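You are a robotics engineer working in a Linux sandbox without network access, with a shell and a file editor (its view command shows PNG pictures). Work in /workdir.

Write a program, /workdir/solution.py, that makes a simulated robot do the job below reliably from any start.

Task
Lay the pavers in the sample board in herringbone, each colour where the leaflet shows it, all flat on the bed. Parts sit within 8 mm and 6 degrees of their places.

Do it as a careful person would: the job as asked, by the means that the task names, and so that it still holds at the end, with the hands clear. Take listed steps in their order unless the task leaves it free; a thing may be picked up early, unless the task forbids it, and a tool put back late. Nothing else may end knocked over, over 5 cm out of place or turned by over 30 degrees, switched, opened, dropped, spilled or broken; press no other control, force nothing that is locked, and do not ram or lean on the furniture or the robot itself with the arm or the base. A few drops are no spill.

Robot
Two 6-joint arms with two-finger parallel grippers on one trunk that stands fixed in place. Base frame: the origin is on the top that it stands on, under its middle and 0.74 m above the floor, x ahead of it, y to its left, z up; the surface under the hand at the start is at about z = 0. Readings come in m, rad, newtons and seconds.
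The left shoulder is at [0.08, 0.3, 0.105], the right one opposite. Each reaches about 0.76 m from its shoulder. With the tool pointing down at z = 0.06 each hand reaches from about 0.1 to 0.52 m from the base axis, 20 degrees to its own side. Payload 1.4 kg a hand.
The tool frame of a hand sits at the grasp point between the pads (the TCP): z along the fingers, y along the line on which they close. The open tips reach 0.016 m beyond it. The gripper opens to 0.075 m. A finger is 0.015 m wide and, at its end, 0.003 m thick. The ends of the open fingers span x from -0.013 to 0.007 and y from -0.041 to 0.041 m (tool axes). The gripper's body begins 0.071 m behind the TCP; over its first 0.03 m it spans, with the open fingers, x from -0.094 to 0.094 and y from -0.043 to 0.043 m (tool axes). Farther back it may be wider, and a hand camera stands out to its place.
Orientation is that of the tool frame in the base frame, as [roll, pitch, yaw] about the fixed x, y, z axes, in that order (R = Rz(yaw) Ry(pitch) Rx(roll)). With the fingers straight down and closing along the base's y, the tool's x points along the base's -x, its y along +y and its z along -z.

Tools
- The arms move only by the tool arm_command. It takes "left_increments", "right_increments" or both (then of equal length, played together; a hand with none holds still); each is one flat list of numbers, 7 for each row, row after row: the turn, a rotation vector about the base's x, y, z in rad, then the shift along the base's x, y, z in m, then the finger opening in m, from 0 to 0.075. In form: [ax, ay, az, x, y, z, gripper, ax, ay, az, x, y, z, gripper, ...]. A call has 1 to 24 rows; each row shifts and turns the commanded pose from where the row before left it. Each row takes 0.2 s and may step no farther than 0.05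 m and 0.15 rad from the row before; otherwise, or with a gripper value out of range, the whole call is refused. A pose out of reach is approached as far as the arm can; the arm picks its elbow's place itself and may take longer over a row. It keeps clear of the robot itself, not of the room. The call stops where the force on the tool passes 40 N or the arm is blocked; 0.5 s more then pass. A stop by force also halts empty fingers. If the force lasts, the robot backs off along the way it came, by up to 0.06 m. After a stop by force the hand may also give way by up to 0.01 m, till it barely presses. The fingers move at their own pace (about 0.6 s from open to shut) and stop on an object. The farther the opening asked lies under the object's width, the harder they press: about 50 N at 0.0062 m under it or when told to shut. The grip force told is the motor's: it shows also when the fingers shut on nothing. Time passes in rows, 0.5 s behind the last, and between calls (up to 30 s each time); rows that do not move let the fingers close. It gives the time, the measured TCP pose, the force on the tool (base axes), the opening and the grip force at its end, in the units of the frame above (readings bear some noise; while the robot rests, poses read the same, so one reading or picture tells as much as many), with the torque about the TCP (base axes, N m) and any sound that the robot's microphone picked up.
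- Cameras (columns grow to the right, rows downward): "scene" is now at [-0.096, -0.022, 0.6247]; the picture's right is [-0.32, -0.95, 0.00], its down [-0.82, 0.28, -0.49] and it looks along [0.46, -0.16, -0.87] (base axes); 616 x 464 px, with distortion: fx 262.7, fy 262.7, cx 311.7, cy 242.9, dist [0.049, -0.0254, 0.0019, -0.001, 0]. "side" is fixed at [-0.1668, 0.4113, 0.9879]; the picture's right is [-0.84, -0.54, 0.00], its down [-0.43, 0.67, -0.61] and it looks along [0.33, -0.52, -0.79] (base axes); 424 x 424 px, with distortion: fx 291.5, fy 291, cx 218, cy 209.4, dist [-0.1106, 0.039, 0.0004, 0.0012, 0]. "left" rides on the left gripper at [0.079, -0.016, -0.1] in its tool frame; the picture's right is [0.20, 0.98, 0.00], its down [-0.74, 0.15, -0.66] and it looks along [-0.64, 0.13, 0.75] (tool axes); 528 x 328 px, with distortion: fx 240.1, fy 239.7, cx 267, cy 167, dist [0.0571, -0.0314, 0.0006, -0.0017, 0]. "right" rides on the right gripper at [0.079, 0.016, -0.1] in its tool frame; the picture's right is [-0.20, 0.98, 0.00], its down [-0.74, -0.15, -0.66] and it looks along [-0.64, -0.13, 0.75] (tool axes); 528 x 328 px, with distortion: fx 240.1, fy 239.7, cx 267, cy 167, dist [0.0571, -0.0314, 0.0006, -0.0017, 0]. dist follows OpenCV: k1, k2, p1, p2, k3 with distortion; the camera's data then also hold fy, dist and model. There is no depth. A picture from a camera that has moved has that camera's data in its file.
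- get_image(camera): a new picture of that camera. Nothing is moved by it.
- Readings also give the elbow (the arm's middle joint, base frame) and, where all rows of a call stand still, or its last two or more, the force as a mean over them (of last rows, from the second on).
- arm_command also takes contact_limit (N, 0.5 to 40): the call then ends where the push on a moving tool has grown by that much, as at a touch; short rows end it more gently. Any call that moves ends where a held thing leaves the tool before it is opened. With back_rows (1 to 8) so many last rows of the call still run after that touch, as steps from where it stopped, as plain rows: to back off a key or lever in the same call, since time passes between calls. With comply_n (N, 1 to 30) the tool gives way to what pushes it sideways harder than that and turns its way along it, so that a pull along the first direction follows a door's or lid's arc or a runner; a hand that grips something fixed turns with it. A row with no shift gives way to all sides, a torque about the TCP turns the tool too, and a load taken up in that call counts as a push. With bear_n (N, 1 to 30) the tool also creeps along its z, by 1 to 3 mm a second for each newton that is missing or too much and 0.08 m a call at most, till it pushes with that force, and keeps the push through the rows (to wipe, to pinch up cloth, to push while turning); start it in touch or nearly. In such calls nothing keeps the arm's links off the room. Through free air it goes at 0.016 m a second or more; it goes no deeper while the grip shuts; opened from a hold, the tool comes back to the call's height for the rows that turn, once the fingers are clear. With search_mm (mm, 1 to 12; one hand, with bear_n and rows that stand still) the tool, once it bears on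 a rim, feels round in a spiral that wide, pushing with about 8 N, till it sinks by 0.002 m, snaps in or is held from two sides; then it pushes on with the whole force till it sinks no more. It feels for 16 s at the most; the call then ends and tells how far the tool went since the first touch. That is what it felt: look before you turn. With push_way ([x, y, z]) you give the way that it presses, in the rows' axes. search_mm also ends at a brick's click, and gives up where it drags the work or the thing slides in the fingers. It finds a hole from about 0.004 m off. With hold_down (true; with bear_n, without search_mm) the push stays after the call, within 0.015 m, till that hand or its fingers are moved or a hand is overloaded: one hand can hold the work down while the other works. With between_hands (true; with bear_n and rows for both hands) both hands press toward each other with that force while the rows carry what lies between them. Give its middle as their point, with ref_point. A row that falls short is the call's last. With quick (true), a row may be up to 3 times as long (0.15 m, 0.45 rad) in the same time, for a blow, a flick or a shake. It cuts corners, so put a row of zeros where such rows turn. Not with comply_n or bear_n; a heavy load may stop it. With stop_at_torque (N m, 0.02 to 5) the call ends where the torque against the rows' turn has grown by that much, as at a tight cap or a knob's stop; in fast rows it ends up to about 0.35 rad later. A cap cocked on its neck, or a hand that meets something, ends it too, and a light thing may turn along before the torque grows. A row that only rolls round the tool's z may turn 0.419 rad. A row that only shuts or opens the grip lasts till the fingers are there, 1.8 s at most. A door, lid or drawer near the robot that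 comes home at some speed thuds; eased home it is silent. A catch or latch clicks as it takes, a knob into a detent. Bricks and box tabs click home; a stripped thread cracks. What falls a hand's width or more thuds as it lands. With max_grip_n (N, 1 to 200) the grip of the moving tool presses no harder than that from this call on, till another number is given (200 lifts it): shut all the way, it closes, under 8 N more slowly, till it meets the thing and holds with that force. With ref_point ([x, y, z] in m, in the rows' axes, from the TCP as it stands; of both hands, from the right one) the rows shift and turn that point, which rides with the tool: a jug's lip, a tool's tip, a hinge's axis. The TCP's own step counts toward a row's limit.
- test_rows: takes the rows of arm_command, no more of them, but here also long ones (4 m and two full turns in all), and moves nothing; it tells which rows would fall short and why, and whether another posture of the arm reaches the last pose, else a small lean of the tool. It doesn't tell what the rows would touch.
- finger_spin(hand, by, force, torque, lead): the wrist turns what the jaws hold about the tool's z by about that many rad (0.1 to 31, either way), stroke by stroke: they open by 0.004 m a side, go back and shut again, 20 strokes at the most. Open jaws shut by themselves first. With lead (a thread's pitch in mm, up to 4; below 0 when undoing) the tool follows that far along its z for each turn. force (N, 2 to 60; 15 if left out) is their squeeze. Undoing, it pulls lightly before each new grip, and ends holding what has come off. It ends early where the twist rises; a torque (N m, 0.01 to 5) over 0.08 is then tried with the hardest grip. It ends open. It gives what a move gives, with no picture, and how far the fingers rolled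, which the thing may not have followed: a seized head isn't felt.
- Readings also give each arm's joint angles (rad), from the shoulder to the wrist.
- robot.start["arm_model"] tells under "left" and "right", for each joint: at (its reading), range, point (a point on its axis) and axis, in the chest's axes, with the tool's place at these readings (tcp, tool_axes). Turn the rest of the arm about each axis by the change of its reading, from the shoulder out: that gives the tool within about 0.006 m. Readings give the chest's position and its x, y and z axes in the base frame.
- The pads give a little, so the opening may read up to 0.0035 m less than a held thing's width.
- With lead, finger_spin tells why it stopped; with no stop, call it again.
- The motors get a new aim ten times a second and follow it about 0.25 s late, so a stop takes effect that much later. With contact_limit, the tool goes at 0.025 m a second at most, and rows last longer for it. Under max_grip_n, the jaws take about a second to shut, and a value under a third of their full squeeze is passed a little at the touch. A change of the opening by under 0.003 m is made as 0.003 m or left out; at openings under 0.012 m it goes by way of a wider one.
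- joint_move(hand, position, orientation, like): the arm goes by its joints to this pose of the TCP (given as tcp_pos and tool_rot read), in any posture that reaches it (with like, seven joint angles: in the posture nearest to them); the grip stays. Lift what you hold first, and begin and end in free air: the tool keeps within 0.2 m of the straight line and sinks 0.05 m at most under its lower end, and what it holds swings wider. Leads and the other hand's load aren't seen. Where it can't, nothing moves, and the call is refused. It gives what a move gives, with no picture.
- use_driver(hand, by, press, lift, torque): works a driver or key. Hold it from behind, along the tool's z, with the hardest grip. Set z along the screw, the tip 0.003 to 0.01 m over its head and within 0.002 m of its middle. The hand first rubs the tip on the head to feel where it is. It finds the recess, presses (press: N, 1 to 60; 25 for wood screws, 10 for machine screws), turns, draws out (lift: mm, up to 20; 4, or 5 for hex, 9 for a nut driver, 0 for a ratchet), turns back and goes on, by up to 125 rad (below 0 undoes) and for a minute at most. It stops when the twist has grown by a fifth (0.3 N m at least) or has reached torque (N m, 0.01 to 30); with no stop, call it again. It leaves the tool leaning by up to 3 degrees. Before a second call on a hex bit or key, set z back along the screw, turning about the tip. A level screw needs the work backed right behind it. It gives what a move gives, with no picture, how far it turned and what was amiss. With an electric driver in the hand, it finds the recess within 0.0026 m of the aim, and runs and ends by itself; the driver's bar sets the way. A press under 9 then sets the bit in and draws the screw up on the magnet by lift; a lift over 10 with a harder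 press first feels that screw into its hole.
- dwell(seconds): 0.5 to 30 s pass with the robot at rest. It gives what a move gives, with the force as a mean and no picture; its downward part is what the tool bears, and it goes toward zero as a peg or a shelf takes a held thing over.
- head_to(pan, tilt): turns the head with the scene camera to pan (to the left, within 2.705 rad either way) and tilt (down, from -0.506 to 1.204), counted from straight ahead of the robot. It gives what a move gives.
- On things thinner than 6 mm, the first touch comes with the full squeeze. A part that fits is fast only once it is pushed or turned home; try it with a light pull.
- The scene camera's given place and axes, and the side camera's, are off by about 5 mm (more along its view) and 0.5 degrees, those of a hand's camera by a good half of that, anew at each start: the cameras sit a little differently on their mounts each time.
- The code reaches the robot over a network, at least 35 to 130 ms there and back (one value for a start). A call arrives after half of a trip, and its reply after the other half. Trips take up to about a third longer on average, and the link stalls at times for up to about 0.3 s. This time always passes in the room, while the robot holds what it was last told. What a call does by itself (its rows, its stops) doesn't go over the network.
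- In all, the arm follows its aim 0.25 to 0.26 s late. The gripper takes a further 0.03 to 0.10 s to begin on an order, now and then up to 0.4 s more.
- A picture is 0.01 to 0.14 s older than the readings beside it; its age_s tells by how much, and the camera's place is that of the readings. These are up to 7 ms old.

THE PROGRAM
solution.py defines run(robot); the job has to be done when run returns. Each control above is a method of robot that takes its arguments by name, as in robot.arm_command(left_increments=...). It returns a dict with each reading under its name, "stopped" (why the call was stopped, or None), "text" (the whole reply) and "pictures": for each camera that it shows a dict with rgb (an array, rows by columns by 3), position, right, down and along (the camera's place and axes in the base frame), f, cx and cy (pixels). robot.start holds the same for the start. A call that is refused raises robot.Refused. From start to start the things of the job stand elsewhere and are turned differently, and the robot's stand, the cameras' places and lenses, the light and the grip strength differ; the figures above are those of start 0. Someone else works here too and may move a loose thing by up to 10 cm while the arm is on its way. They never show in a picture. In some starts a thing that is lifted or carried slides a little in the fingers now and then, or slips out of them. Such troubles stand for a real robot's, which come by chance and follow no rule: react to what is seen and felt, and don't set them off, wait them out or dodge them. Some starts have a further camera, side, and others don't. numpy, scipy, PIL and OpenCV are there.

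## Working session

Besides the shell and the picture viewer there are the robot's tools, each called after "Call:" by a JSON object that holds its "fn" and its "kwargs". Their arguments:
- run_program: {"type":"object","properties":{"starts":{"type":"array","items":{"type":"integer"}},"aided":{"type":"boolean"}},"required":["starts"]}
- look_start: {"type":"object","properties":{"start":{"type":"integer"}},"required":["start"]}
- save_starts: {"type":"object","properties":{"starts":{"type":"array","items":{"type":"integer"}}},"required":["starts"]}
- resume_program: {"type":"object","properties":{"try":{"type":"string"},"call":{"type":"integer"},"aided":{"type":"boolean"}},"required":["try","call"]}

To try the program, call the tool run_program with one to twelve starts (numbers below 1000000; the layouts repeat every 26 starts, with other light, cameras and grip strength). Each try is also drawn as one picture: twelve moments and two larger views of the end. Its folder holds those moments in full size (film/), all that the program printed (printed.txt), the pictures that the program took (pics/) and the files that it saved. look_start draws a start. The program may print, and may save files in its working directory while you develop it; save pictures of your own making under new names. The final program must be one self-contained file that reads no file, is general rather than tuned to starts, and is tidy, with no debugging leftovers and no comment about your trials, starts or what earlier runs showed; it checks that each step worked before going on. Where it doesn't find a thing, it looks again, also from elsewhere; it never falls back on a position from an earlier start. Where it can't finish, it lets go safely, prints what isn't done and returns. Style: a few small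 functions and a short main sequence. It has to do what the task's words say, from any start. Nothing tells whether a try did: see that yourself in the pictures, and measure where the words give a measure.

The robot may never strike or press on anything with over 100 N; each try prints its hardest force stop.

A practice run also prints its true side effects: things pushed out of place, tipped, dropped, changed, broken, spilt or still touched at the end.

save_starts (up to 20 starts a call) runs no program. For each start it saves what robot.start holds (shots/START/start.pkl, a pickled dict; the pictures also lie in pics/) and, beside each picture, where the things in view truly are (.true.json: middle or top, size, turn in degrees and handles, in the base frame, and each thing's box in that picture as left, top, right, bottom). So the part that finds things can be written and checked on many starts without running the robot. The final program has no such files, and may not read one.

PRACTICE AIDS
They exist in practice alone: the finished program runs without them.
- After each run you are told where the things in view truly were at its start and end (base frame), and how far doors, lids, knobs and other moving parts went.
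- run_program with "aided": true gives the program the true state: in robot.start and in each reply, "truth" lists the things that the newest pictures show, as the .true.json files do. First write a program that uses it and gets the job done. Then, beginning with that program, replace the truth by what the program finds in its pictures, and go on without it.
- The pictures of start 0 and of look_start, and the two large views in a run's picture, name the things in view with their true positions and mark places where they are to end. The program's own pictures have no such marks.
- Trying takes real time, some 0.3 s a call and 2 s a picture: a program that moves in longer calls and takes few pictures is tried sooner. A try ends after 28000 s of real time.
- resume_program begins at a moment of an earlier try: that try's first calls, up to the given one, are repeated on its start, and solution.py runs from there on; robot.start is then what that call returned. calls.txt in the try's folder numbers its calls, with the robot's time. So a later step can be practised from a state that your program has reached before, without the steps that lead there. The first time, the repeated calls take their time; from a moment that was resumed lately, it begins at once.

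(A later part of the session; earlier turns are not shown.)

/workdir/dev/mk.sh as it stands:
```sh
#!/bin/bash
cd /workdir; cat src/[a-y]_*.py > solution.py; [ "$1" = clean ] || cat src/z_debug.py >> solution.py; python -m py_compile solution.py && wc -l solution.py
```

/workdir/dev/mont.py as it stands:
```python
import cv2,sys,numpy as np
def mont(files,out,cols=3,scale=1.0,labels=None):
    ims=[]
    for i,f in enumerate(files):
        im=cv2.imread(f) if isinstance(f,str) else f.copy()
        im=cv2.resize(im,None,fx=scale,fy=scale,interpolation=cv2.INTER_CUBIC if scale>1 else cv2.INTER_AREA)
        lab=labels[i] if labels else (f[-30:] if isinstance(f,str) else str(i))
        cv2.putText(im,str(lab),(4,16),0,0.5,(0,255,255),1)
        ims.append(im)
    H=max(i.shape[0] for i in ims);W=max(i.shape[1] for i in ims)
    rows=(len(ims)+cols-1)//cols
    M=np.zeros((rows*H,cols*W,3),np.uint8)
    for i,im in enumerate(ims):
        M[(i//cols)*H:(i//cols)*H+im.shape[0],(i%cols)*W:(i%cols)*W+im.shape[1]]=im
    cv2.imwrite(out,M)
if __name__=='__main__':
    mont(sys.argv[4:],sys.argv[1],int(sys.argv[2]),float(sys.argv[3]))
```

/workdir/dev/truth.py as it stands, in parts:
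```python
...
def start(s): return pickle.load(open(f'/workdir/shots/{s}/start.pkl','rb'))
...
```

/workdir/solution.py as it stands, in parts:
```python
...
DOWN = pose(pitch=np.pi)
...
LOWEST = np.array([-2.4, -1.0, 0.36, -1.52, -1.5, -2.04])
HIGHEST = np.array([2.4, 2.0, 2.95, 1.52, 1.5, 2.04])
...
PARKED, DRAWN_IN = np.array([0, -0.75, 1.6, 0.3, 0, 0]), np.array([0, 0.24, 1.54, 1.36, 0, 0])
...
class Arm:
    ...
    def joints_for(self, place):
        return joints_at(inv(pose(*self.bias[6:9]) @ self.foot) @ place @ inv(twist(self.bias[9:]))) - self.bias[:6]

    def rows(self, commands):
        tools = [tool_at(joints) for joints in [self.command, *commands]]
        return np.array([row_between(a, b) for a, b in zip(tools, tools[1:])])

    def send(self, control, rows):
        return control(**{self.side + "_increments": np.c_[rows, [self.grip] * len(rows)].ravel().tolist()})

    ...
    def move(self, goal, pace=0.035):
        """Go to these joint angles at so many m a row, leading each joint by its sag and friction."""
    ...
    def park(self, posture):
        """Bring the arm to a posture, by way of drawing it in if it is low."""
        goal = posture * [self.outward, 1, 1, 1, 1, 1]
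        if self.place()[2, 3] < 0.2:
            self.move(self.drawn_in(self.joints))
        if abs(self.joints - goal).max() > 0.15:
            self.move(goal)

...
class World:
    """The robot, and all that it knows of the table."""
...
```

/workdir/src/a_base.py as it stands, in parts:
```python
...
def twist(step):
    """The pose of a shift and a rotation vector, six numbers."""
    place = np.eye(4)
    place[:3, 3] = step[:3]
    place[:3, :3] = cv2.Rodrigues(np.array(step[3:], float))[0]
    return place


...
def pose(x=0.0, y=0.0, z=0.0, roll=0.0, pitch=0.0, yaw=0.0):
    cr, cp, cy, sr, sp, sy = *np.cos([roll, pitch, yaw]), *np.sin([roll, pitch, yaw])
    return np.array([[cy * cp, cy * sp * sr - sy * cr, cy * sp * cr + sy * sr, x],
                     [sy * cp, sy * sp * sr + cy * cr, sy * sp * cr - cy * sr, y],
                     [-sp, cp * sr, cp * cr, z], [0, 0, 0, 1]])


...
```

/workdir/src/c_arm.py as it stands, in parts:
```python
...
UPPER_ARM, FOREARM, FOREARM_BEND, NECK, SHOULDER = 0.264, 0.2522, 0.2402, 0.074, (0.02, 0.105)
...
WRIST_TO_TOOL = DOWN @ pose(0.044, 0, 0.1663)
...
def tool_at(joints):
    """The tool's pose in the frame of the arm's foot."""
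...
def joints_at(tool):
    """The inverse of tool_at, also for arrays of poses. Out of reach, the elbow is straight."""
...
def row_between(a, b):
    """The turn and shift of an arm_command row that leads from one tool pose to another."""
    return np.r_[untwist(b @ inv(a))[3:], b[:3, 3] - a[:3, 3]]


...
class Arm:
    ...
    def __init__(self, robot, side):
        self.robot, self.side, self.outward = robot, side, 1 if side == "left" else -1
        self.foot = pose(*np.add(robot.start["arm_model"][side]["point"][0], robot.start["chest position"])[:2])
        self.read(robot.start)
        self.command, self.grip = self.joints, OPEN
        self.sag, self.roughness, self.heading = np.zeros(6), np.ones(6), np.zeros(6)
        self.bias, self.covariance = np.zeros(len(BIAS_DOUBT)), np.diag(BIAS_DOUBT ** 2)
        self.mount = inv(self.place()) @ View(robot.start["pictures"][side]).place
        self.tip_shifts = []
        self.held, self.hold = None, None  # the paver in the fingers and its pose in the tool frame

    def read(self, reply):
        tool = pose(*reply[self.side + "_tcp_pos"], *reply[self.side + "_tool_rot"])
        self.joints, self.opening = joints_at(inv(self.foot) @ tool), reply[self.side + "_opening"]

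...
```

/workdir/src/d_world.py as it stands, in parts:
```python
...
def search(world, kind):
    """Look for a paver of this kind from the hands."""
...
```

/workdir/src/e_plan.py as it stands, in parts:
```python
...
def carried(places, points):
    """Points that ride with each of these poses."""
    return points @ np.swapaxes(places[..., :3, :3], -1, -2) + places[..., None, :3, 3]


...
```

View /tmp/a.png

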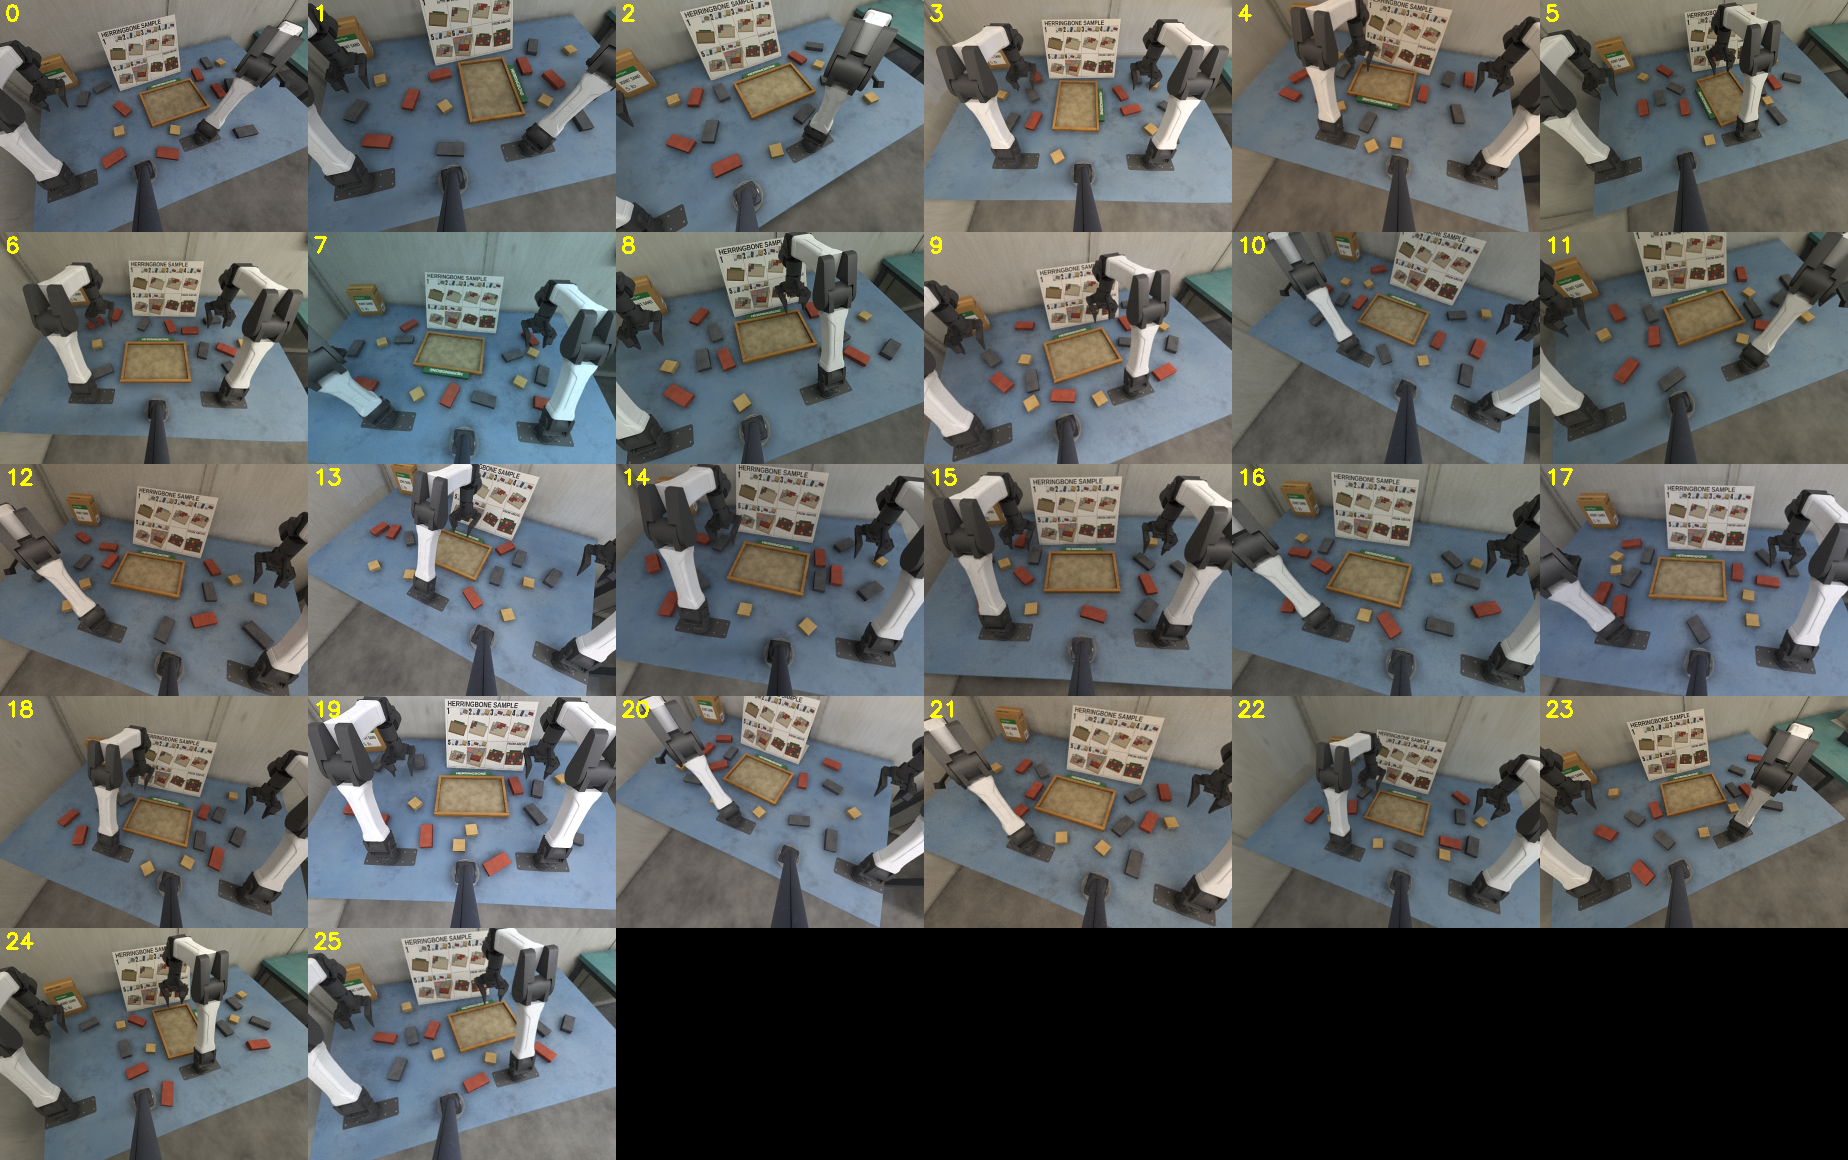

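View /workdir/runs/015_start24/film/07_671s.png

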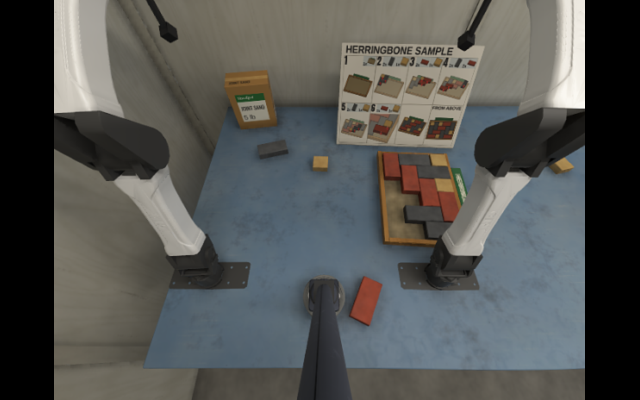

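```bash
cd /workdir && grep -n "PARKED\|STRETCHED\|park(" dev/src_013/*.py | head -20; grep -n -A12 "def park" dev/src_013/c_arm.py; cat dev/lib.py; cat dev/w4.py | head -40; ls runs
```

```text
dev/src_013/c_arm.py:13:PARKED, DRAWN_IN = np.array([0, -0.5, 1.7, 0.6, 0, 0]), np.array([0, 0.24, 1.54, 1.36, 0, 0])
dev/src_013/c_arm.py:193:    def park(self, posture=PARKED, outward=0):
dev/src_013/d_world.py:4:STRETCHED = np.array([0, 0.3, 0.65, 0.8, 0, 0])
dev/src_013/d_world.py:27:    for posture in (STRETCHED, PARKED):
dev/src_013/d_world.py:29:            arm.park(posture)
dev/src_013/d_world.py:30:        for pan in HEAD_PANS[::1 if posture is PARKED else -1]:
dev/src_013/f_steps.py:48:            other.park(outward=0.5)
dev/src_013/f_steps.py:251:        arm.park()
193:    def park(self, posture=PARKED, outward=0):
194-        """Raise the arm out of the way."""
195-        goal = posture + np.eye(6)[0] * outward * np.sign(self.foot[1, 3])
196-        if self.place()[2, 3] < 0.2:
197-            self.move(self.drawn_in(self.joints))
198-        if abs(self.joints - goal).max() > 0.15:
199-            self.move(goal)
200-
201-    def set_grip(self, opening):
202-        self.grip = opening
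203-        self.play([self.command])
204-        self.forget(0.3)
205-
import sys,pickle,glob,time;sys.path.insert(0,'/workdir/dev')
for _f in sorted(glob.glob('/workdir/src/[a-y]_*.py')): exec(compile(open(_f).read(),_f,'exec'))
from mont import mont
from truth import truth,start
np.set_printoptions(precision=1,suppress=True,linewidth=200,formatter={'float':lambda v:'%5.1f'%v})
def overlay(view,scene,things=None,scale=2,mask=False):
    im=view.rgb.astype(np.uint8)[...,::-1].copy()
    if mask: im[view.usable==0]=im[view.usable==0]//2+np.uint8([60,0,0])
    im=cv2.resize(im,None,fx=scale,fy=scale,interpolation=cv2.INTER_CUBIC)
    if scene:
      for p in visible_edges(view,scene,things or scene)[2]: cv2.circle(im,tuple(np.round(((p+.5)*scale-.5)*4).astype(int)),4,(0,255,0),-1,cv2.LINE_AA,2)
    return im
def true_board(T):
    t=[t for t in T if t['name']=='sample board'][0];return pose(*t['centre'][:2],yaw=np.radians(t['yaw']))@pose(y=-.0165)
exec(open('dev/lib.py').read())
class R: pass
def fake(s):
    r=R();r.start=start(s);w=World(r);T=truth(s);w.board=new_board(true_board(T))
    w.loose=[new_paver('buff' if 'half' in t['name'] else 'red',pose(*t['centre'][:2],THICK/2,yaw=np.radians(t['yaw']))) for t in T if 'paver' in t['name']]
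    w.blocked=np.zeros(GRID.shape[:2],np.float32);w.tall=[t for t in T if 'paver' not in t['name'] and 'board' not in t['name']]
    return w
if __name__=='__main__':
  for s in range(26):
    w=fake(s)
    for p in w.loose:
        c=grasp_costs(w,p.kind,p.place,[t for t in w.scene() if t is not p])
        if c.min()>1:
            d=min((p.place[:2,3]-a.foot[:2,3] for a in w.arms),key=norm);rel=(np.degrees(np.arctan2(p.place[1,0],p.place[0,0])-np.arctan2(d[1],d[0]))+90)%180-90
            c0=grasp_costs(w,p.kind,p.place).min()
            print(s,p.kind,'%.3f %.3f'%tuple(p.place[:2,3]),'r %.3f rel %3.0f cost %.1f %.1f'%(norm(d),rel,c.min(),c0),'pole %.3f'%norm(p.place[:2,3]),'gap %.3f'%gap([t for t in w.scene() if t is not p],p.corners()).min())
  print([(t['name'],t['centre'],t['size'],t['yaw']) for t in w.tall])
003_start19
004_start19
005_start19
006_start11
006_start23
006_start9
007_start19
008_start19
009_start19
010_start19
011_start19
012_start19
013_start0
013_start13
013_start19
013_start24
013_start5
013_start7
014_start0
014_start13
014_start5
015_start0
015_start13
015_start19
015_start24
015_start5
015_start7
```

```bash
cd /workdir && cat > /tmp/y.py <<'E'
exec(open('dev/lib.py').read())
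L=pickle.load(open('runs/015_start24/log.pkl','rb'))
last={}
for n,(name,k,o) in enumerate(L):
    for s in('left','right'):
        if s+'_tcp_pos' in o: last[s]=pose(*o[s+'_tcp_pos'],*o[s+'_tool_rot'])
    if name=='test_rows' and any('short' in a for a in o):
        s='left' if 'left_increments' in k else 'right';R=np.reshape(k[s+'_increments'],(-1,7));T=last[s].copy();Ts=[]
        for r in R: T=T.copy();T[:3,:3]=twist([0,0,0,*r[:3]])[:3,:3]@T[:3,:3];T[:3,3]+=r[3:6];Ts.append(T)
        foot=pose(.06,.3 if s=='left' else -.3)
        print(n,s,'tcp',Ts[-1][:3,3]*1e3,'q',np.degrees(joints_at(inv(foot)@Ts[-1])),[str(v)[:130] for a,v in o.items() if 'short' in a])
E
python3 /tmp/y.py; python3 dev/w4.py | awk '$12<0.16 || $13<0.16' | head -40
```

```text
731 right tcp [183.8 -252.5   5.1] q [ 23.8 -29.2 152.6  51.4  11.3  64.8] ["row 14, 15, 16, 17, 18 (row 14: the arm would meet the robot's body; short by 0.01 m and 0.017 rad; another posture of the arm rea"]
764 right tcp [176.6 -265.2  -2.5] q [-45.7  -1.6 157.1  48.0  30.1 -39.7] ["row 14, 15, 16, 17, 18 (row 14: the arm would meet the robot's body; short by 0.037 m and 0.087 rad; another posture of the arm re"]
841 left tcp [275.4 -351.7 -30.7] q [-66.3  82.9  13.8  90.4 -33.5 -47.3] ['row 3, 4, 5, 6, 7, 8, 9, 10, 11, 12, 13, 14, 15, 16, 17, 18 (row 3: joint 4 at its end (1 is at the shoulder); short by 0.02 m and']
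842 left tcp [195.8 -200.4 -46.3] q [-79.4  88.7  13.8 118.2   1.4 -57.7] ['row 3, 4, 5, 6, 7, 8, 9, 10, 11, 12, 13, 14, 15, 16, 17, 18 (row 3: joint 4 at its end (1 is at the shoulder); short by 0.053 m an']
873 right tcp [182.9 -257.7  45.8] q [ 35.3 -28.9 143.9  62.3  -0.4  53.5] ["row 15, 16, 17, 18 (row 15: the arm would meet the robot's body; short by 0.046 m and 0.0 rad; no clear posture reaches the last p"]
876 right tcp [182.4 -257.7  45.9] q [ -0.5 -36.8 147.5  67.1  -0.2 -90.7] ["row 14, 15, 16, 17, 18 (row 14: the arm would meet the robot's body; short by 0.008 m and 0.0 rad; no clear posture reaches the la"]
921 right tcp [-18.0 -98.5  22.2] q [120.7   7.5 122.9  57.1  -3.7  35.1] ["row 12, 13, 14, 15, 16, 17, 18 (row 12: the arm would meet the robot's body; short by 0.046 m and 0.192 rad; another posture of th"]
924 right tcp [ -7.8 -103.2  22.8] q [ 77.0 -24.6 157.1  37.5  25.5 -103.1] ["row 15, 16, 17, 18 (row 15: the arm would meet the robot's body; short by 0.029 m and 0.0 rad; another posture of the arm reaches "]
927 right tcp [-12.8 -99.5  23.7] q [112.8  -7.1 133.8  47.3   6.7  43.4] ["row 12, 13, 14, 15, 16, 17, 18 (row 12: the arm would meet the robot's body; short by 0.015 m and 0.052 rad; no clear posture reac"]
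930 right tcp [-22.0 -96.8  20.6] q [125.7  22.6 111.7  68.4 -11.1  27.8] ["row 11, 12, 13, 14, 15, 16, 17, 18 (row 11: the arm would meet the robot's body; short by 0.006 m and 0.017 rad; another posture o"]
935 left tcp [ 59.9 -255.2 -49.9] q [-77.6  68.1  49.2  45.5 -32.7  52.6] ["row 13, 14, 15, 16, 17, 18 (row 13: the arm would meet the robot's body; short by 0.023 m and 0.052 rad; no clear posture reaches "]
936 left tcp [194.1 -229.3 -49.8] q [-70.9  87.2  13.8 108.0 -23.8 -30.8] ['row 3, 4, 5, 6, 7, 8, 9, 10, 11, 12, 13, 14, 15, 16, 17, 18 (row 3: joint 4 at its end (1 is at the shoulder); short by 0.005 m an']
937 left tcp [ 64.0 -257.0 -49.3] q [-74.5  88.8  13.8  71.0 -46.6  52.4] ["row 13, 14, 15, 16, 17, 18 (row 13: the arm would meet the robot's body; short by 0.021 m and 0.052 rad; no clear posture reaches "]
940 right tcp [ -9.4 -102.2  11.3] q [118.2   0.8 131.1  49.2  -1.6  38.8] ["row 12, 13, 14, 15, 16, 17, 18 (row 12: the arm would meet the robot's body; short by 0.038 m and 0.157 rad; no clear posture reac"]
943 right tcp [ -4.2 -103.5  11.8] q [108.5 -13.1 141.6  40.5  10.6  47.8] ["row 13, 14, 15, 16, 17, 18 (row 13: the arm would meet the robot's body; short by 0.025 m and 0.105 rad; no clear posture reaches "]
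945 left tcp [ 60.7 -257.6 -50.8] q [-79.2  62.5  58.3  37.2 -25.8  51.4] ['row 13, 14, 15, 16, 17, 18 (row 13: the arm would meet the other arm; short by 0.025 m and 0.07 rad; no clear posture reaches the ']
946 left tcp [201.5 -232.0 -50.8] q [-76.9  86.6  13.8 112.7  -8.2 -68.8] ['row 3, 4, 5, 6, 7, 8, 9, 10, 11, 12, 13, 14, 15, 16, 17, 18 (row 3: joint 4 at its end (1 is at the shoulder); short by 0.057 m an']
948 right tcp [-14.5 -100.4  11.4] q [124.3  16.1 119.5  60.4  -9.9  31.1] ["row 11, 12, 13, 14, 15, 16, 17, 18 (row 11: the arm would meet the robot's body; short by 0.006 m and 0.017 rad; another posture o"]
951 right tcp [ -0.4 -105.5  11.7] q [ 65.5 -13.4 159.7  31.1  37.3 -88.9] ["row 15, 16, 17, 18 (row 15: the arm would meet the robot's body; short by 0.043 m and 0.0 rad; another posture of the arm reaches "]
953 left tcp [ 59.1 -253.9 -51.9] q [-106.8  97.2  13.8 116.8  54.9 -63.5] ['row 2, 3, 4, 5, 6, 7, 8, 9, 10, 11, 12, 13, 14, 15, 16, 17, 18 (row 2: joint 4 at its end (1 is at the shoulder); short by 0.003 m']
954 left tcp [200.1 -168.9 -52.3] q [-58.5  54.4 125.5 -60.1 -37.3 134.3] ['row 11, 12, 13, 14, 15, 16, 17, 18 (row 11: joint 6 at its end (1 is at the shoulder); short by 0.009 m and 0.035 rad; no clear po']
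956 right tcp [-64.0 -76.7   7.3] q [118.0  -3.8 135.5  33.1  10.8  37.9] ["row 12, 13, 14, 15, 16, 17, 18 (row 12: the arm would meet the robot's body; short by 0.053 m and 0.175 rad; no clear posture reac"]
958 right tcp [-63.2 -76.5   6.2] q [111.0 -12.6 146.3  21.1  21.9  41.6] ["row 12, 13, 14, 15, 16, 17, 18 (row 12: the arm would meet the robot's body; short by 0.044 m and 0.157 rad; no clear posture reac"]
960 right tcp [-66.5 -76.5   8.1] q [125.3  11.5 119.7  49.7  -0.9  31.7] ["row 11, 12, 13, 14, 15, 16, 17, 18 (row 11: the arm would meet the robot's body; short by 0.003 m and 0.017 rad; another posture o"]
961 left tcp [  4.0 -233.2 -70.7] q [-84.7  57.1  74.9  24.4 -25.5  57.4] ["row 12, 13, 14, 15, 16, 17, 18 (row 12: the arm would meet the robot's body; short by 0.008 m and 0.017 rad; no clear posture reac"]
962 left tcp [  7.8 -234.4 -69.3] q [-110.9  94.9  13.8 112.7  41.3 -75.1] ['row 2, 3, 4, 5, 6, 7, 8, 9, 10, 11, 12, 13, 14, 15, 16, 17, 18 (row 2: joint 4 at its end (1 is at the shoulder); short by 0.008 m']
963 left tcp [  7.9 -234.9 -69.5] q [-80.8  67.3  60.1  37.1 -40.6  59.0] ["row 12, 13, 14, 15, 16, 17, 18 (row 12: the arm would meet the robot's body; short by 0.011 m and 0.035 rad; no clear posture reac"]
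965 right tcp [-65.9 -77.3   9.2] q [123.6   0.9 130.2  38.5   1.9  33.3] ["row 11, 12, 13, 14, 15, 16, 17, 18 (row 11: the arm would meet the robot's body; short by 0.003 m and 0.017 rad; another posture o"]
966 left tcp [117.9 -282.1 -61.9] q [-77.4  63.4  56.7  30.9 -14.3  43.4] ['row 14, 15, 16, 17, 18 (row 14: the arm would meet the other arm; short by 0.039 m and 0.122 rad; no clear posture reaches the las']
968 right tcp [  4.7 -72.8   8.6] q [103.2 -20.0 150.3  22.5  -7.7 -34.1] ["row 16, 18 (row 16: the arm would meet the robot's body; short by 0.01 m and 0.0 rad; no clear posture reaches the last pose from "]
970 right tcp [-65.8 -78.4   9.2] q [120.3 -14.1 146.1  21.2   7.6  35.0] ["row 12, 13, 14, 15, 16, 17, 18 (row 12: the arm would meet the robot's body; short by 0.056 m and 0.209 rad; another posture of th"]
992 right tcp [-84.6 -49.6  31.1] q [126.2  19.7 104.4  60.6  -3.6  28.4] ["row 1, 2, 3, 4, 5, 6, 7, 8, 9, 10, 11, 12, 13, 14, 15, 16, 17, 18 (row 1: the arm would meet the robot's body; short by 0.283 m an"]
993 right tcp [214.5 -202.2  41.7] q [ 22.8  -3.4 128.6  59.4   3.9 -25.6] ["row 1, 2, 3, 4, 5, 6, 7, 8, 9, 10, 11, 12, 13, 14, 15, 16, 17, 18 (row 1: the arm would meet the robot's body; short by 0.283 m an"]
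996 left tcp [  1.8 -217.9 -55.5] q [-78.9  72.6  53.9  47.2 -54.5  58.5] ["row 12, 13, 14, 15, 16, 17, 18 (row 12: the arm would meet the robot's body; short by 0.019 m and 0.052 rad; no clear posture reac"]
997 left tcp [253.8 -25.9 -55.0] q [-81.9  63.7  77.1  77.5  43.3 -80.6] ['row 2, 3, 4, 5, 6, 7, 8, 9, 10, 11, 12, 13, 14, 15, 16, 17, 18 (row 2: joint 4 at its end (1 is at the shoulder); short by 0.013 m']
[('leaflet', [0.669, -0.149, 0.133], [0.42, 0.193, 0.265], -93.0)]
```

```bash
cd /workdir && cat > dev/exp7.py <<'E'

def _run(robot):
    w=World(robot)
    for a in w.arms: a.park(PARKED)
    rnd=np.random.default_rng(int(abs(robot.start['left_tcp_pos'][1])*1e5));out=[]
    for arm in w.arms:
        s=arm.outward
        arm.move(DRAWN_IN+[-0.6*s,0,0,0,0,0])
        n=0
        while n<330:
            kind=n%3
            if kind<2: x,y=rnd.uniform(-.1,.2),s*rnd.uniform(-.08,.24)
            else:
                a,r=rnd.uniform(-1.6,1.0),rnd.uniform(.06,.2);x,y=.06+r*np.cos(a),s*(.3+r*np.sin(a))
            a=rnd.uniform(0,7);t=rnd.uniform(0,.75)
            T=pose(x,y,rnd.uniform(.02,.09))@twist([0,0,0,t*np.cos(a),t*np.sin(a),0])@pose(yaw=rnd.uniform(0,7))@DOWN
            q=arm.joints_for(T)
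            if (q<LOWEST+.06).any() or (q>HIGHEST-.06).any() or q[2]<.6: continue
            via=q.copy();via[0]=s*max(s*q[0],-.6)
            if kind==2: via=DRAWN_IN+[q[0],0,0,0,0,q[5]];via[0]=s*max(s*via[0],-.6)
            path=[*np.linspace(arm.command,via,9)[1:],*np.linspace(via,q,17)[1:]]
            try: o=arm.send(robot.test_rows,arm.rows(path))
            except robot.Refused as e: continue
            out.append((arm.side,np.array([arm.command,*path]),[str(v) for a,v in o.items() if 'short' in a]));n+=1
        arm.park(PARKED)
    pickle.dump(out,open('tests.pkl','wb'))
E
dev/mk.sh && cat dev/exp7.py >> solution.py
```

```text
1376 solution.py
```

Call:
{"fn": "run_program", "kwargs": {"starts": [19,3,15], "aided": true}}

```text
start 19: the program ran to its end; ended at 66 s after 670 calls; force stops 0; side effects: none; picture: runs/016_start19/film.png
truly, at the start (base frame, m): sample board middle [0.386, -0.017, 0.013], turned -89.0 degrees; clay paver middle [0.148, 0.17, 0.013], turned -174.0 degrees; clay paver middle [0.042, -0.12, 0.013], turned 121.0 degrees; clay paver middle [0.292, 0.531, 0.013], turned 179.0 degrees; clay paver middle [0.436, -0.242, 0.013], turned 11.0 degrees; clay paver middle [0.191, 0.38, 0.013], turned -1.0 degrees; clay paver middle [0.272, -0.31, 0.013], turned 29.0 degrees; clay paver middle [0.569, 0.496, 0.013], turned -15.0 degrees; clay paver middle [0.168, -0.431, 0.013], turned 71.0 degrees; clay paver middle [0.594, 0.277, 0.013], turned 14.0 degrees; clay paver middle [0.42, -0.348, 0.013], turned -16.0 degrees; half paver middle [0.181, -0.02, 0.013], turned -81.0 degrees; half paver middle [0.109, 0.03, 0.013], turned 1.0 degrees; half paver middle [0.309, 0.249, 0.013], turned 51.0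 degrees; half paver middle [0.488, -0.48, 0.013], turned -152.0 degrees; leaflet middle [0.655, -0.09, 0.133], turned -91.0 degrees
truly, at the end (base frame, m): sample board middle [0.386, -0.017, 0.013], turned -89.0 degrees; clay paver middle [0.148, 0.17, 0.013], turned -174.0 degrees; clay paver middle [0.042, -0.12, 0.013], turned 121.0 degrees; clay paver middle [0.292, 0.531, 0.013], turned 179.0 degrees; clay paver middle [0.436, -0.242, 0.013], turned 11.0 degrees; clay paver middle [0.191, 0.38, 0.013], turned -1.0 degrees; clay paver middle [0.272, -0.31, 0.013], turned 29.0 degrees; clay paver middle [0.569, 0.496, 0.013], turned -15.0 degrees; clay paver middle [0.168, -0.431, 0.013], turned 71.0 degrees; clay paver middle [0.594, 0.277, 0.013], turned 14.0 degrees; clay paver middle [0.42, -0.348, 0.013], turned -16.0 degrees; half paver middle [0.181, -0.02, 0.013], turned -81.0 degrees; half paver middle [0.109, 0.03, 0.013], turned 1.0 degrees; half paver middle [0.309, 0.249, 0.013], turned 51.0 degrees; half paver middle [0.488, -0.48, 0.013], turned -152.0 degrees
cpu 3;

start 3: the program ran to its end; ended at 98 s after 670 calls; force stops 0; side effects: none; picture: runs/016_start3/film.png
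truly, at the start (base frame, m): sample board middle [0.377, 0.016, 0.013], turned 179.0 degrees; clay paver middle [0.263, 0.256, 0.013], turned 164.0 degrees; clay paver middle [0.338, -0.261, 0.013], turned 106.0 degrees; clay paver middle [0.307, 0.512, 0.013], turned 59.0 degrees; clay paver middle [0.457, -0.222, 0.013], turned 24.0 degrees; clay paver middle [0.596, 0.304, 0.013], turned -151.0 degrees; clay paver middle [0.196, -0.426, 0.013], turned 180.0 degrees; clay paver middle [0.253, 0.372, 0.013], turned -15.0 degrees; clay paver middle [0.345, -0.469, 0.013], turned -134.0 degrees; clay paver middle [0.442, 0.297, 0.013], turned 32.0 degrees; clay paver middle [0.589, -0.341, 0.013], turned -179.0 degrees; half paver middle [0.076, 0.114, 0.013], turned 123.0 degrees; half paver middle [0.219, -0.339, 0.013], turned 39.0 degrees; half paver middle [0.433, 0.471, 0.013], turned 73.0 degrees; half paver middle [0.525, -0.43, 0.013], turned 151.0 degrees; leaflet middle [0.689, 0.01, 0.133], turned -88.0 degrees
truly, at the end (base frame, m): sample board middle [0.377, 0.016, 0.013], turned 179.0 degrees; clay paver middle [0.263, 0.256, 0.013], turned 164.0 degrees; clay paver middle [0.338, -0.261, 0.013], turned 106.0 degrees; clay paver middle [0.307, 0.512, 0.013], turned 59.0 degrees; clay paver middle [0.457, -0.222, 0.013], turned 24.0 degrees; clay paver middle [0.596, 0.304, 0.013], turned -151.0 degrees; clay paver middle [0.196, -0.426, 0.013], turned 180.0 degrees; clay paver middle [0.253, 0.372, 0.013], turned -15.0 degrees; clay paver middle [0.345, -0.469, 0.013], turned -134.0 degrees; clay paver middle [0.442, 0.297, 0.013], turned 32.0 degrees; clay paver middle [0.589, -0.341, 0.013], turned -179.0 degrees; half paver middle [0.076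, 0.114, 0.013], turned 123.0 degrees; half paver middle [0.219, -0.339, 0.013], turned 39.0 degrees; half paver middle [0.433, 0.471, 0.013], turned 73.0 degrees; half paver middle [0.525, -0.43, 0.013], turned 151.0 degrees
cpu 3;

start 15: the program ran to its end; ended at 117 s after 670 calls; force stops 0; side effects: none; picture: runs/016_start15/film.png
truly, at the start (base frame, m): sample board middle [0.375, 0.015, 0.013], turned -87.0 degrees; clay paver middle [0.319, 0.29, 0.013], turned 47.0 degrees; clay paver middle [0.299, -0.289, 0.013], turned 13.0 degrees; clay paver middle [0.183, 0.425, 0.013], turned 24.0 degrees; clay paver middle [0.143, -0.042, 0.013], turned -104.0 degrees; clay paver middle [0.554, 0.351, 0.013], turned 170.0 degrees; clay paver middle [0.387, -0.466, 0.013], turned 35.0 degrees; clay paver middle [0.393, 0.51, 0.013], turned 125.0 degrees; clay paver middle [0.172, -0.263, 0.013], turned 137.0 degrees; clay paver middle [0.444, 0.258, 0.013], turned -1.0 degrees; clay paver middle [0.433, -0.295, 0.013], turned 41.0 degrees; half paver middle [0.152, 0.217, 0.013], turned 8.0 degrees; half paver middle [0.17, -0.408, 0.013], turned 29.0 degrees; half paver middle [0.385, 0.398, 0.013], turned 122.0 degrees; half paver middle [0.57, -0.358, 0.013], turned 175.0 degrees; leaflet middle [0.646, 0.053, 0.133], turned -85.0 degrees
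truly, at the end (base frame, m): sample board middle [0.375, 0.015, 0.013], turned -87.0 degrees; clay paver middle [0.319, 0.29, 0.013], turned 47.0 degrees; clay paver middle [0.299, -0.289, 0.013], turned 13.0 degrees; clay paver middle [0.183, 0.425, 0.013], turned 24.0 degrees; clay paver middle [0.143, -0.042, 0.013], turned -104.0 degrees; clay paver middle [0.554, 0.351, 0.013], turned 170.0 degrees; clay paver middle [0.387, -0.466, 0.013], turned 35.0 degrees; clay paver middle [0.393, 0.51, 0.013], turned 125.0 degrees; clay paver middle [0.172, -0.263, 0.013], turned 137.0 degrees; clay paver middle [0.444, 0.258, 0.013], turned -1.0 degrees; clay paver middle [0.433, -0.295, 0.013], turned 41.0 degrees; half paver middle [0.152, 0.217, 0.013], turned 8.0 degrees; half paver middle [0.17, -0.408, 0.013], turned 29.0 degrees; half paver middle [0.385, 0.398, 0.013], turned 122.0 degrees; half paver middle [0.57, -0.358, 0.013], turned 175.0 degrees
cpu 3;
```

```bash
cd /workdir && cat > dev/y1.py <<'E'
exec(open('dev/lib.py').read())
import re,collections
D=[x for s in (19,3,15) for x in pickle.load(open(f'runs/016_start{s}/tests.pkl','rb'))]
print(collections.Counter(re.search(r'\(row \d+: ([^;]*)',t[0]).group(1) if t else '' for _,_,t in D))
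B=[];F=[]
for side,path,t in D:
    m=np.array([1,1,1,1,1,1]) if side=='left' else np.array([-1,1,1,1,-1,-1])
    path=path*m
    if not t: F+=list(path[9::3]);continue
    g=re.search(r'\(row (\d+): ([^;]*); short by ([\d.]+) m and ([\d.]+) rad',t[0]);k=int(g.group(1))
    F+=list(path[1:k][::-1][:9:3])
    if 'body' in g.group(2):
        r=row_between(tool_at(path[k-1]),tool_at(path[k]));L=norm(r[3:]);sh=float(g.group(3))
        f=1-sh/L if L>.004 else .5
        B.append((*(path[k-1]+np.clip(f,0,1)*(path[k]-path[k-1])),f,L,k))
B=np.array(B);F=np.array(F);print(B.shape,F.shape,np.quantile(B[:,6],[0,.1,.5,.9,1])*10,np.quantile(B[:,7],[0,.1,.5,.9,1])*1e3)
pickle.dump((B,F),open('/tmp/bf.pkl','wb'))
foot=pose(.06,.3)
im=np.full((700,700,3),255,np.uint8)
for Q,c in((F[:,:6],(0,200,0)),(B[:,:6],(0,0,255))):
  for q in Q:
    p=(foot@tool_at(q))[:3,3];cv2.circle(im,(int(550-p[1]*1e3),int(500-p[0]*1e3)),2,c,-1)
cv2.circle(im,(550,500),5,(0,0,0),-1);cv2.circle(im,(250,440),5,(0,0,0),-1)
cv2.imwrite('/tmp/a.png',im)
E
python3 dev/y1.py
```

```text
Counter({"the arm would meet the robot's body": 1045, '': 935})
(1045, 9) (8697, 6) [ -4.5  -0.1   3.4   7.4   8.9] [  0.0  12.7  18.3  29.0  40.0]
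```

```bash
cd /workdir && cat > dev/y2.py <<'E'
exec(open('dev/lib.py').read())
from scipy.optimize import least_squares
B,F=pickle.load(open('/tmp/bf.pkl','rb'));B=B[:,:6];F=F[::2]
foot=pose(.06,.3)
def prep(Q):
    T=np.array([foot@tool_at(q) for q in Q])
    el=np.c_[.06+(.02+.264*np.sin(Q[:,1]))*np.cos(Q[:,0]),.3+(.02+.264*np.sin(Q[:,1]))*np.sin(Q[:,0]),.105+.264*np.cos(Q[:,1])]
    sh=np.c_[.06+.02*np.cos(Q[:,0]),.3+.02*np.sin(Q[:,0]),0*Q[:,0]+.105]
    return T,sh,el
PB,PF=prep(B),prep(F)
def seg(p,a,b):
    d=b-a;t=np.clip(((p-a)*d).sum(-1)/(d*d).sum(-1),0,1);return norm(p-a-t[...,None]*d,axis=-1)
def dists(x,P):
    T,sh,el=P;b=x[8:].reshape(-1,4);p=carried(T,b[:,:3])
    d=[seg(p,np.array([x[0],0,0]),np.array([x[1],0,.5]))-.025, seg(p,np.array([0,0,0.]),np.array([0,0,x[2]]))-x[3],
       seg(p,np.array([.06,.3,0]),np.array([.06,.3,x[4]]))-x[5], seg(p,sh[:,None],el[:,None])-x[6]]
    return np.array(d)-b[:,3]
def res(x,x0):
    return np.r_[dists(x,PB).min((0,2)),np.minimum(dists(x,PF).min((0,2)),0),.02*(x-x0)]
x0=np.r_[0,-.07,.03,.04,.09,.04,.03,0,np.ravel([(0,.04,0,.02),(0,-.04,0,.02),(0,.04,-.08,.035),(0,-.04,-.08,.035),(.08,-.016,-.11,.035),(.03,0,-.16,.04),(-.044,0,-.166,.045),(-.044,0,-.24,.045),(-.04,0,-.09,.035)])]
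r=least_squares(res,x0,args=(x0,),loss='soft_l1',f_scale=.003,max_nfev=60);x=r.x
print(x[:8]*1e3);print(x[8:].reshape(-1,4)*1e3)
d=dists(x,PB);print('boundary',np.quantile(d.min((0,2)),[0,.01,.1,.5,.9,.99,1])*1e3,'free',np.quantile(dists(x,PF).min((0,2)),[0,.001,.01,.05])*1e3)
k=d.transpose(1,0,2).reshape(len(B),-1).argmin(1);print(np.bincount(k,minlength=d.shape[0]*d.shape[2]).reshape(d.shape[0],-1))
pickle.dump(x,open('/tmp/x.pkl','wb'))
E
time python3 dev/y2.py
```

```text
[ 36.8 -169.0  33.8  50.0  -0.7  89.3  44.6  -0.0]
[[ -1.1  42.1  -5.9  14.7]
 [ -7.0 -35.0  -8.7  20.8]
 [-37.4  20.6 -71.4  57.9]
 [ -2.3 -45.2 -58.0  22.0]
 [ 85.9 -19.7 -116.9  15.2]
 [ 17.5  -5.3 -155.9   8.6]
 [-43.6  11.7 -127.1  54.5]
 [-134.1  84.4 -180.6  -6.5]
 [-71.8 -43.7 -68.0  28.0]]
boundary [-36.1 -14.4  -5.9   0.6   9.5  26.7  42.4] free [-21.9 -14.7  -4.8   1.4]
[[ 12  40  54  30  88   0  12  10  98]
 [ 31  89  21  17   1   0   0   0  38]
 [ 55  34   5   2   0   0   0   0   5]
 [ 40  17 102  36 172   0   2   0  34]]
real	0m37.147s
user	0m38.400s
sys	0m3.084s
```

```bash
cd /workdir && python3 - <<'E'
exec(open('dev/lib.py').read())
for s in (19,3,15,24,0):
    st=start(s);print(np.add(st['arm_model']['left']['point'][0],st['chest position'])*1e3,np.add(st['arm_model']['right']['point'][0],st['chest position'])*1e3)
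D=[x for s in (19,3,15) for x in pickle.load(open(f'runs/016_start{s}/tests.pkl','rb'))]
import collections,re
print(collections.Counter(re.sub(r'[\d.]+','#',t[0].split('(',1)[1]) for _,_,t in D if t).most_common(8))
E
cat > dev/y3.py <<'E'
exec(open('dev/y2.py').read().split('def dists')[0])
def wrist(Q):
    fore=Q[:,1]+Q[:,2]-FOREARM_BEND;o=.02+.264*np.sin(Q[:,1])+FOREARM*np.sin(fore)
    return np.c_[.06+o*np.cos(Q[:,0]),.3+o*np.sin(Q[:,0]),.105+.264*np.cos(Q[:,1])+FOREARM*np.cos(fore)]
def mk(Q):
    T,sh,el=prep(Q);w=wrist(Q);j=apply_T(T,inv(WRIST_TO_TOOL)[:3,3]);return T,sh,el,w,j
def apply_T(T,p): return T[:,:3,:3]@p+T[:,:3,3]
PB,PF=mk(B),mk(F)
def dists(x,P):
    T,sh,el,w,j=P;b=x[12:].reshape(-1,4);p=np.concatenate([carried(T,b[:,:3]),w[:,None],j[:,None],(w*.7+el*.3)[:,None]],1);r=np.r_[b[:,3],x[9:12]]
    d=[seg(p,np.array([x[0],0,0]),np.array([x[1],0,.5]))-.025, seg(p,np.array([x[7],0,0.]),np.array([x[7],0,x[2]]))-x[3],
       seg(p,np.array([.06,.3,0]),np.array([.06,.3,x[4]]))-x[5], seg(p,sh[:,None],el[:,None])-x[6]]
    d=np.array(d)-r;d[3,:,-3:]=1
    return d
def sm(d,t): d=d.transpose(1,0,2).reshape(d.shape[1],-1);m=d.min(1);return m-t*np.log(np.exp(-(d-m[:,None])/t).sum(1))
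def res(x,x0,t): return np.r_[sm(dists(x,PB),t),np.minimum(sm(dists(x,PF),t),0),.03*(x-x0)]
x0=np.r_[0,-.07,.03,.04,.09,.04,.03,0,0,.04,.04,.03,np.ravel([(0,.04,0,.015),(0,-.04,0,.015),(-.03,.04,-.07,.03),(-.03,-.04,-.07,.03),(.085,-.016,-.115,.02),(.02,0,-.1,.03),(-.044,0,-.13,.045),(-.09,0,-.08,.02),(.03,.04,-.08,.015),(.03,-.04,-.08,.015)])]
x=x0
for t in (.003,.001): x=least_squares(res,x,args=(x0,t),loss='soft_l1',f_scale=.003,max_nfev=25).x
print(x[:12]*1e3);print(x[12:].reshape(-1,4)*1e3)
d=dists(x,PB);print('boundary',np.quantile(d.min((0,2)),[0,.01,.1,.5,.9,.99,1])*1e3,'free',np.quantile(dists(x,PF).min((0,2)),[0,.001,.01,.05])*1e3)
k=d.transpose(1,0,2).reshape(len(B),-1).argmin(1);print(np.bincount(k,minlength=d.shape[0]*d.shape[2]).reshape(d.shape[0],-1))
for i in range(4): print(i,np.quantile(d.min((0,2))[k//d.shape[2]==i],[.1,.5,.9])*1e3)
E
time python3 dev/y3.py
```

```text
[ 60.0 300.0  64.1] [ 60.0 -300.0  64.1]
[ 60.1 300.1  64.1] [ 60.1 -299.9  64.1]
[ 60.1 300.0  64.3] [ 60.1 -300.0  64.3]
[ 59.7 299.9  64.2] [ 59.7 -300.1  64.2]
[ 59.9 299.7  64.0] [ 59.9 -300.3  64.0]
[("row #: the arm would meet the robot's body; short by # m and # rad; no clear posture reaches the last pose from here)", 515), ("row #: the arm would meet the robot's body; short by # m and # rad; no clear posture reaches the last pose from here; it does with the tool turned by [-#, #, #] rad about the base axes)", 94), ("row #: the arm would meet the robot's body; short by # m and # rad; no clear posture reaches the last pose from here; it does with the tool turned by [#, #, #] rad about the base axes)", 81), ("row #: the arm would meet the robot's body; short by # m and # rad; another posture of the arm reaches the last pose)", 78), ("row #: the arm would meet the robot's body; short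 by # m and # rad; no clear posture reaches the last pose from here; it does with the tool turned by [-#, #, -#] rad about the base axes)", 76), ("row #: the arm would meet the robot's body; short by # m and # rad; no clear posture reaches the last pose from here; it does with the tool turned by [#, #, -#] rad about the base axes)", 52), ("row #: the arm would meet the robot's body; short by # m and # rad; no clear posture reaches the last pose from here; it does with the tool turned by [-#, -#, -#] rad about the base axes)", 47), ("row #: the arm would meet the robot's body; short by # m and # rad; no clear posture reaches the last pose from here; it does with the tool turned by [-#, -#, #] rad about the base axes)", 43)]
[ 39.4 -183.7  24.3  53.7 100.2  65.5  39.8   0.8   0.0  75.5  36.4  41.5]
[[ -0.5  42.1   7.0   8.9]
 [ -3.9 -36.7   3.8  11.9]
 [-41.5  13.6 -90.3  57.6]
 [-81.4 -51.1 -62.8  17.6]
 [ 87.2 -18.8 -108.1  14.5]
 [ 10.8   1.5 -120.3  15.4]
 [-43.5 -21.3 -67.1  47.9]
 [-81.3  52.6 -58.6  16.5]
 [ -6.7  52.5 -59.9  19.9]
 [  1.7 -50.5 -53.7  15.3]]
boundary [-25.4 -10.6  -5.2   0.5   8.5  31.1  48.1] free [-13.5 -10.0  -3.2   1.7]
[[ 15  35  17  82  86   4  35  44   4  31  27   0   1]
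 [ 30  79   2  23   1   0  12   5   1  10   0   0   0]
 [ 57  26  11  20  54   0  31  29 101  49   3   0   0]
 [  0   0   0   0 120   0   0   0   0   0   0   0   0]]
0 [ -4.1   0.3   5.3]
1 [ -3.6   0.6   5.4]
2 [ -5.7   0.5  18.7]
3 [ -6.8   1.5   6.4]
real	0m47.011s
user	0m45.377s
sys	0m5.327s
```

```bash
cd /workdir && cat > dev/y4.py <<'E'
exec(open('dev/y3.py').read().split('def dists')[0])
def balls(x):
    f,a,b,c,d,e=x[9:12],x[12:16],x[16:20],x[20:23],x[23:26],x[26:29]
    return np.array([(0,s*f[0],f[1],f[2]) for s in(1,-1)]+[(k[0],s*k[1],k[2],k[3]) for k in(a,b) for s in(1,-1)]+[(k[0],y,k[1],k[2]) for k,y in((c,0),(d,0),(e,0))])
def dists(x,P):
    T,sh,el,w,j=P;b=balls(x);p=np.concatenate([carried(T,b[:,:3]),w[:,None]],1);r=np.r_[b[:,3],x[8]]
    d=[seg(p,np.array([x[0],0,0]),np.array([x[1],0,.5]))-x[2], seg(p,np.array([0,0,0.]),np.array([0,0,x[3]]))-x[4],
       seg(p,np.array([.06,.3,0]),np.array([.06,.3,x[5]]))-x[6], seg(p,sh[:,None],el[:,None])-x[7]]
    return np.array(d)-r
def sm(d,t): d=d.transpose(1,0,2).reshape(d.shape[1],-1);m=d.min(1);return m-t*np.log(np.exp(-(d-m[:,None])/t).sum(1))
def res(x,x0,t): return np.r_[sm(dists(x,PB),t),np.minimum(sm(dists(x,PF),t),0),.1*(x-x0)]
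x0=np.r_[0,-.09,.03,.025,.05,.1,.06,.04,.045, .04,.005,.01, -.08,.05,-.06,.017, 0,.05,-.057,.017, -.04,-.085,.055, .087,-.11,.02, -.044,-.166,.04]
x=x0
for t in (.002,.0007): x=least_squares(res,x,args=(x0,t),loss='soft_l1',f_scale=.003,max_nfev=20).x
print(x[:9]*1e3);print(balls(x)*1e3)
d=dists(x,PB);print('boundary',np.quantile(d.min((0,2)),[0,.01,.1,.5,.9,.99,1])*1e3,'free',np.quantile(dists(x,PF).min((0,2)),[0,.001,.01,.05])*1e3)
k=d.transpose(1,0,2).reshape(len(B),-1).argmin(1);print(np.bincount(k,minlength=d.shape[0]*d.shape[2]).reshape(d.shape[0],-1))
for i in range(4): print(i,np.quantile(d.min((0,2))[k//d.shape[2]==i],[.1,.5,.9,.97])*1e3)
bad=np.where(d.min((0,2))>.02)[0]
for i in bad[:25]: print(np.degrees(B[i]),PB[0][i,:3,3]*1e3,k[i]//d.shape[2],k[i]%d.shape[2],'%.0f'%(d.min((0,2))[i]*1e3))
E
time python3 dev/y4.py
```

```text
Traceback (most recent call last):
  File "/workdir/dev/y4.py", line 1, in <module>
    exec(open('dev/y3.py').read().split('def dists')[0])
    ~~~~^^^^^^^^^^^^^^^^^^^^^^^^^^^^^^^^^^^^^^^^^^^^^^^^
  File "<string>", line 1
    exec(open('dev/y2.py').read().split('
                                        ^
SyntaxError: unterminated string literal (detected at line 1)

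real	0m0.036s
user	0m0.034s
sys	0m0.000s
```

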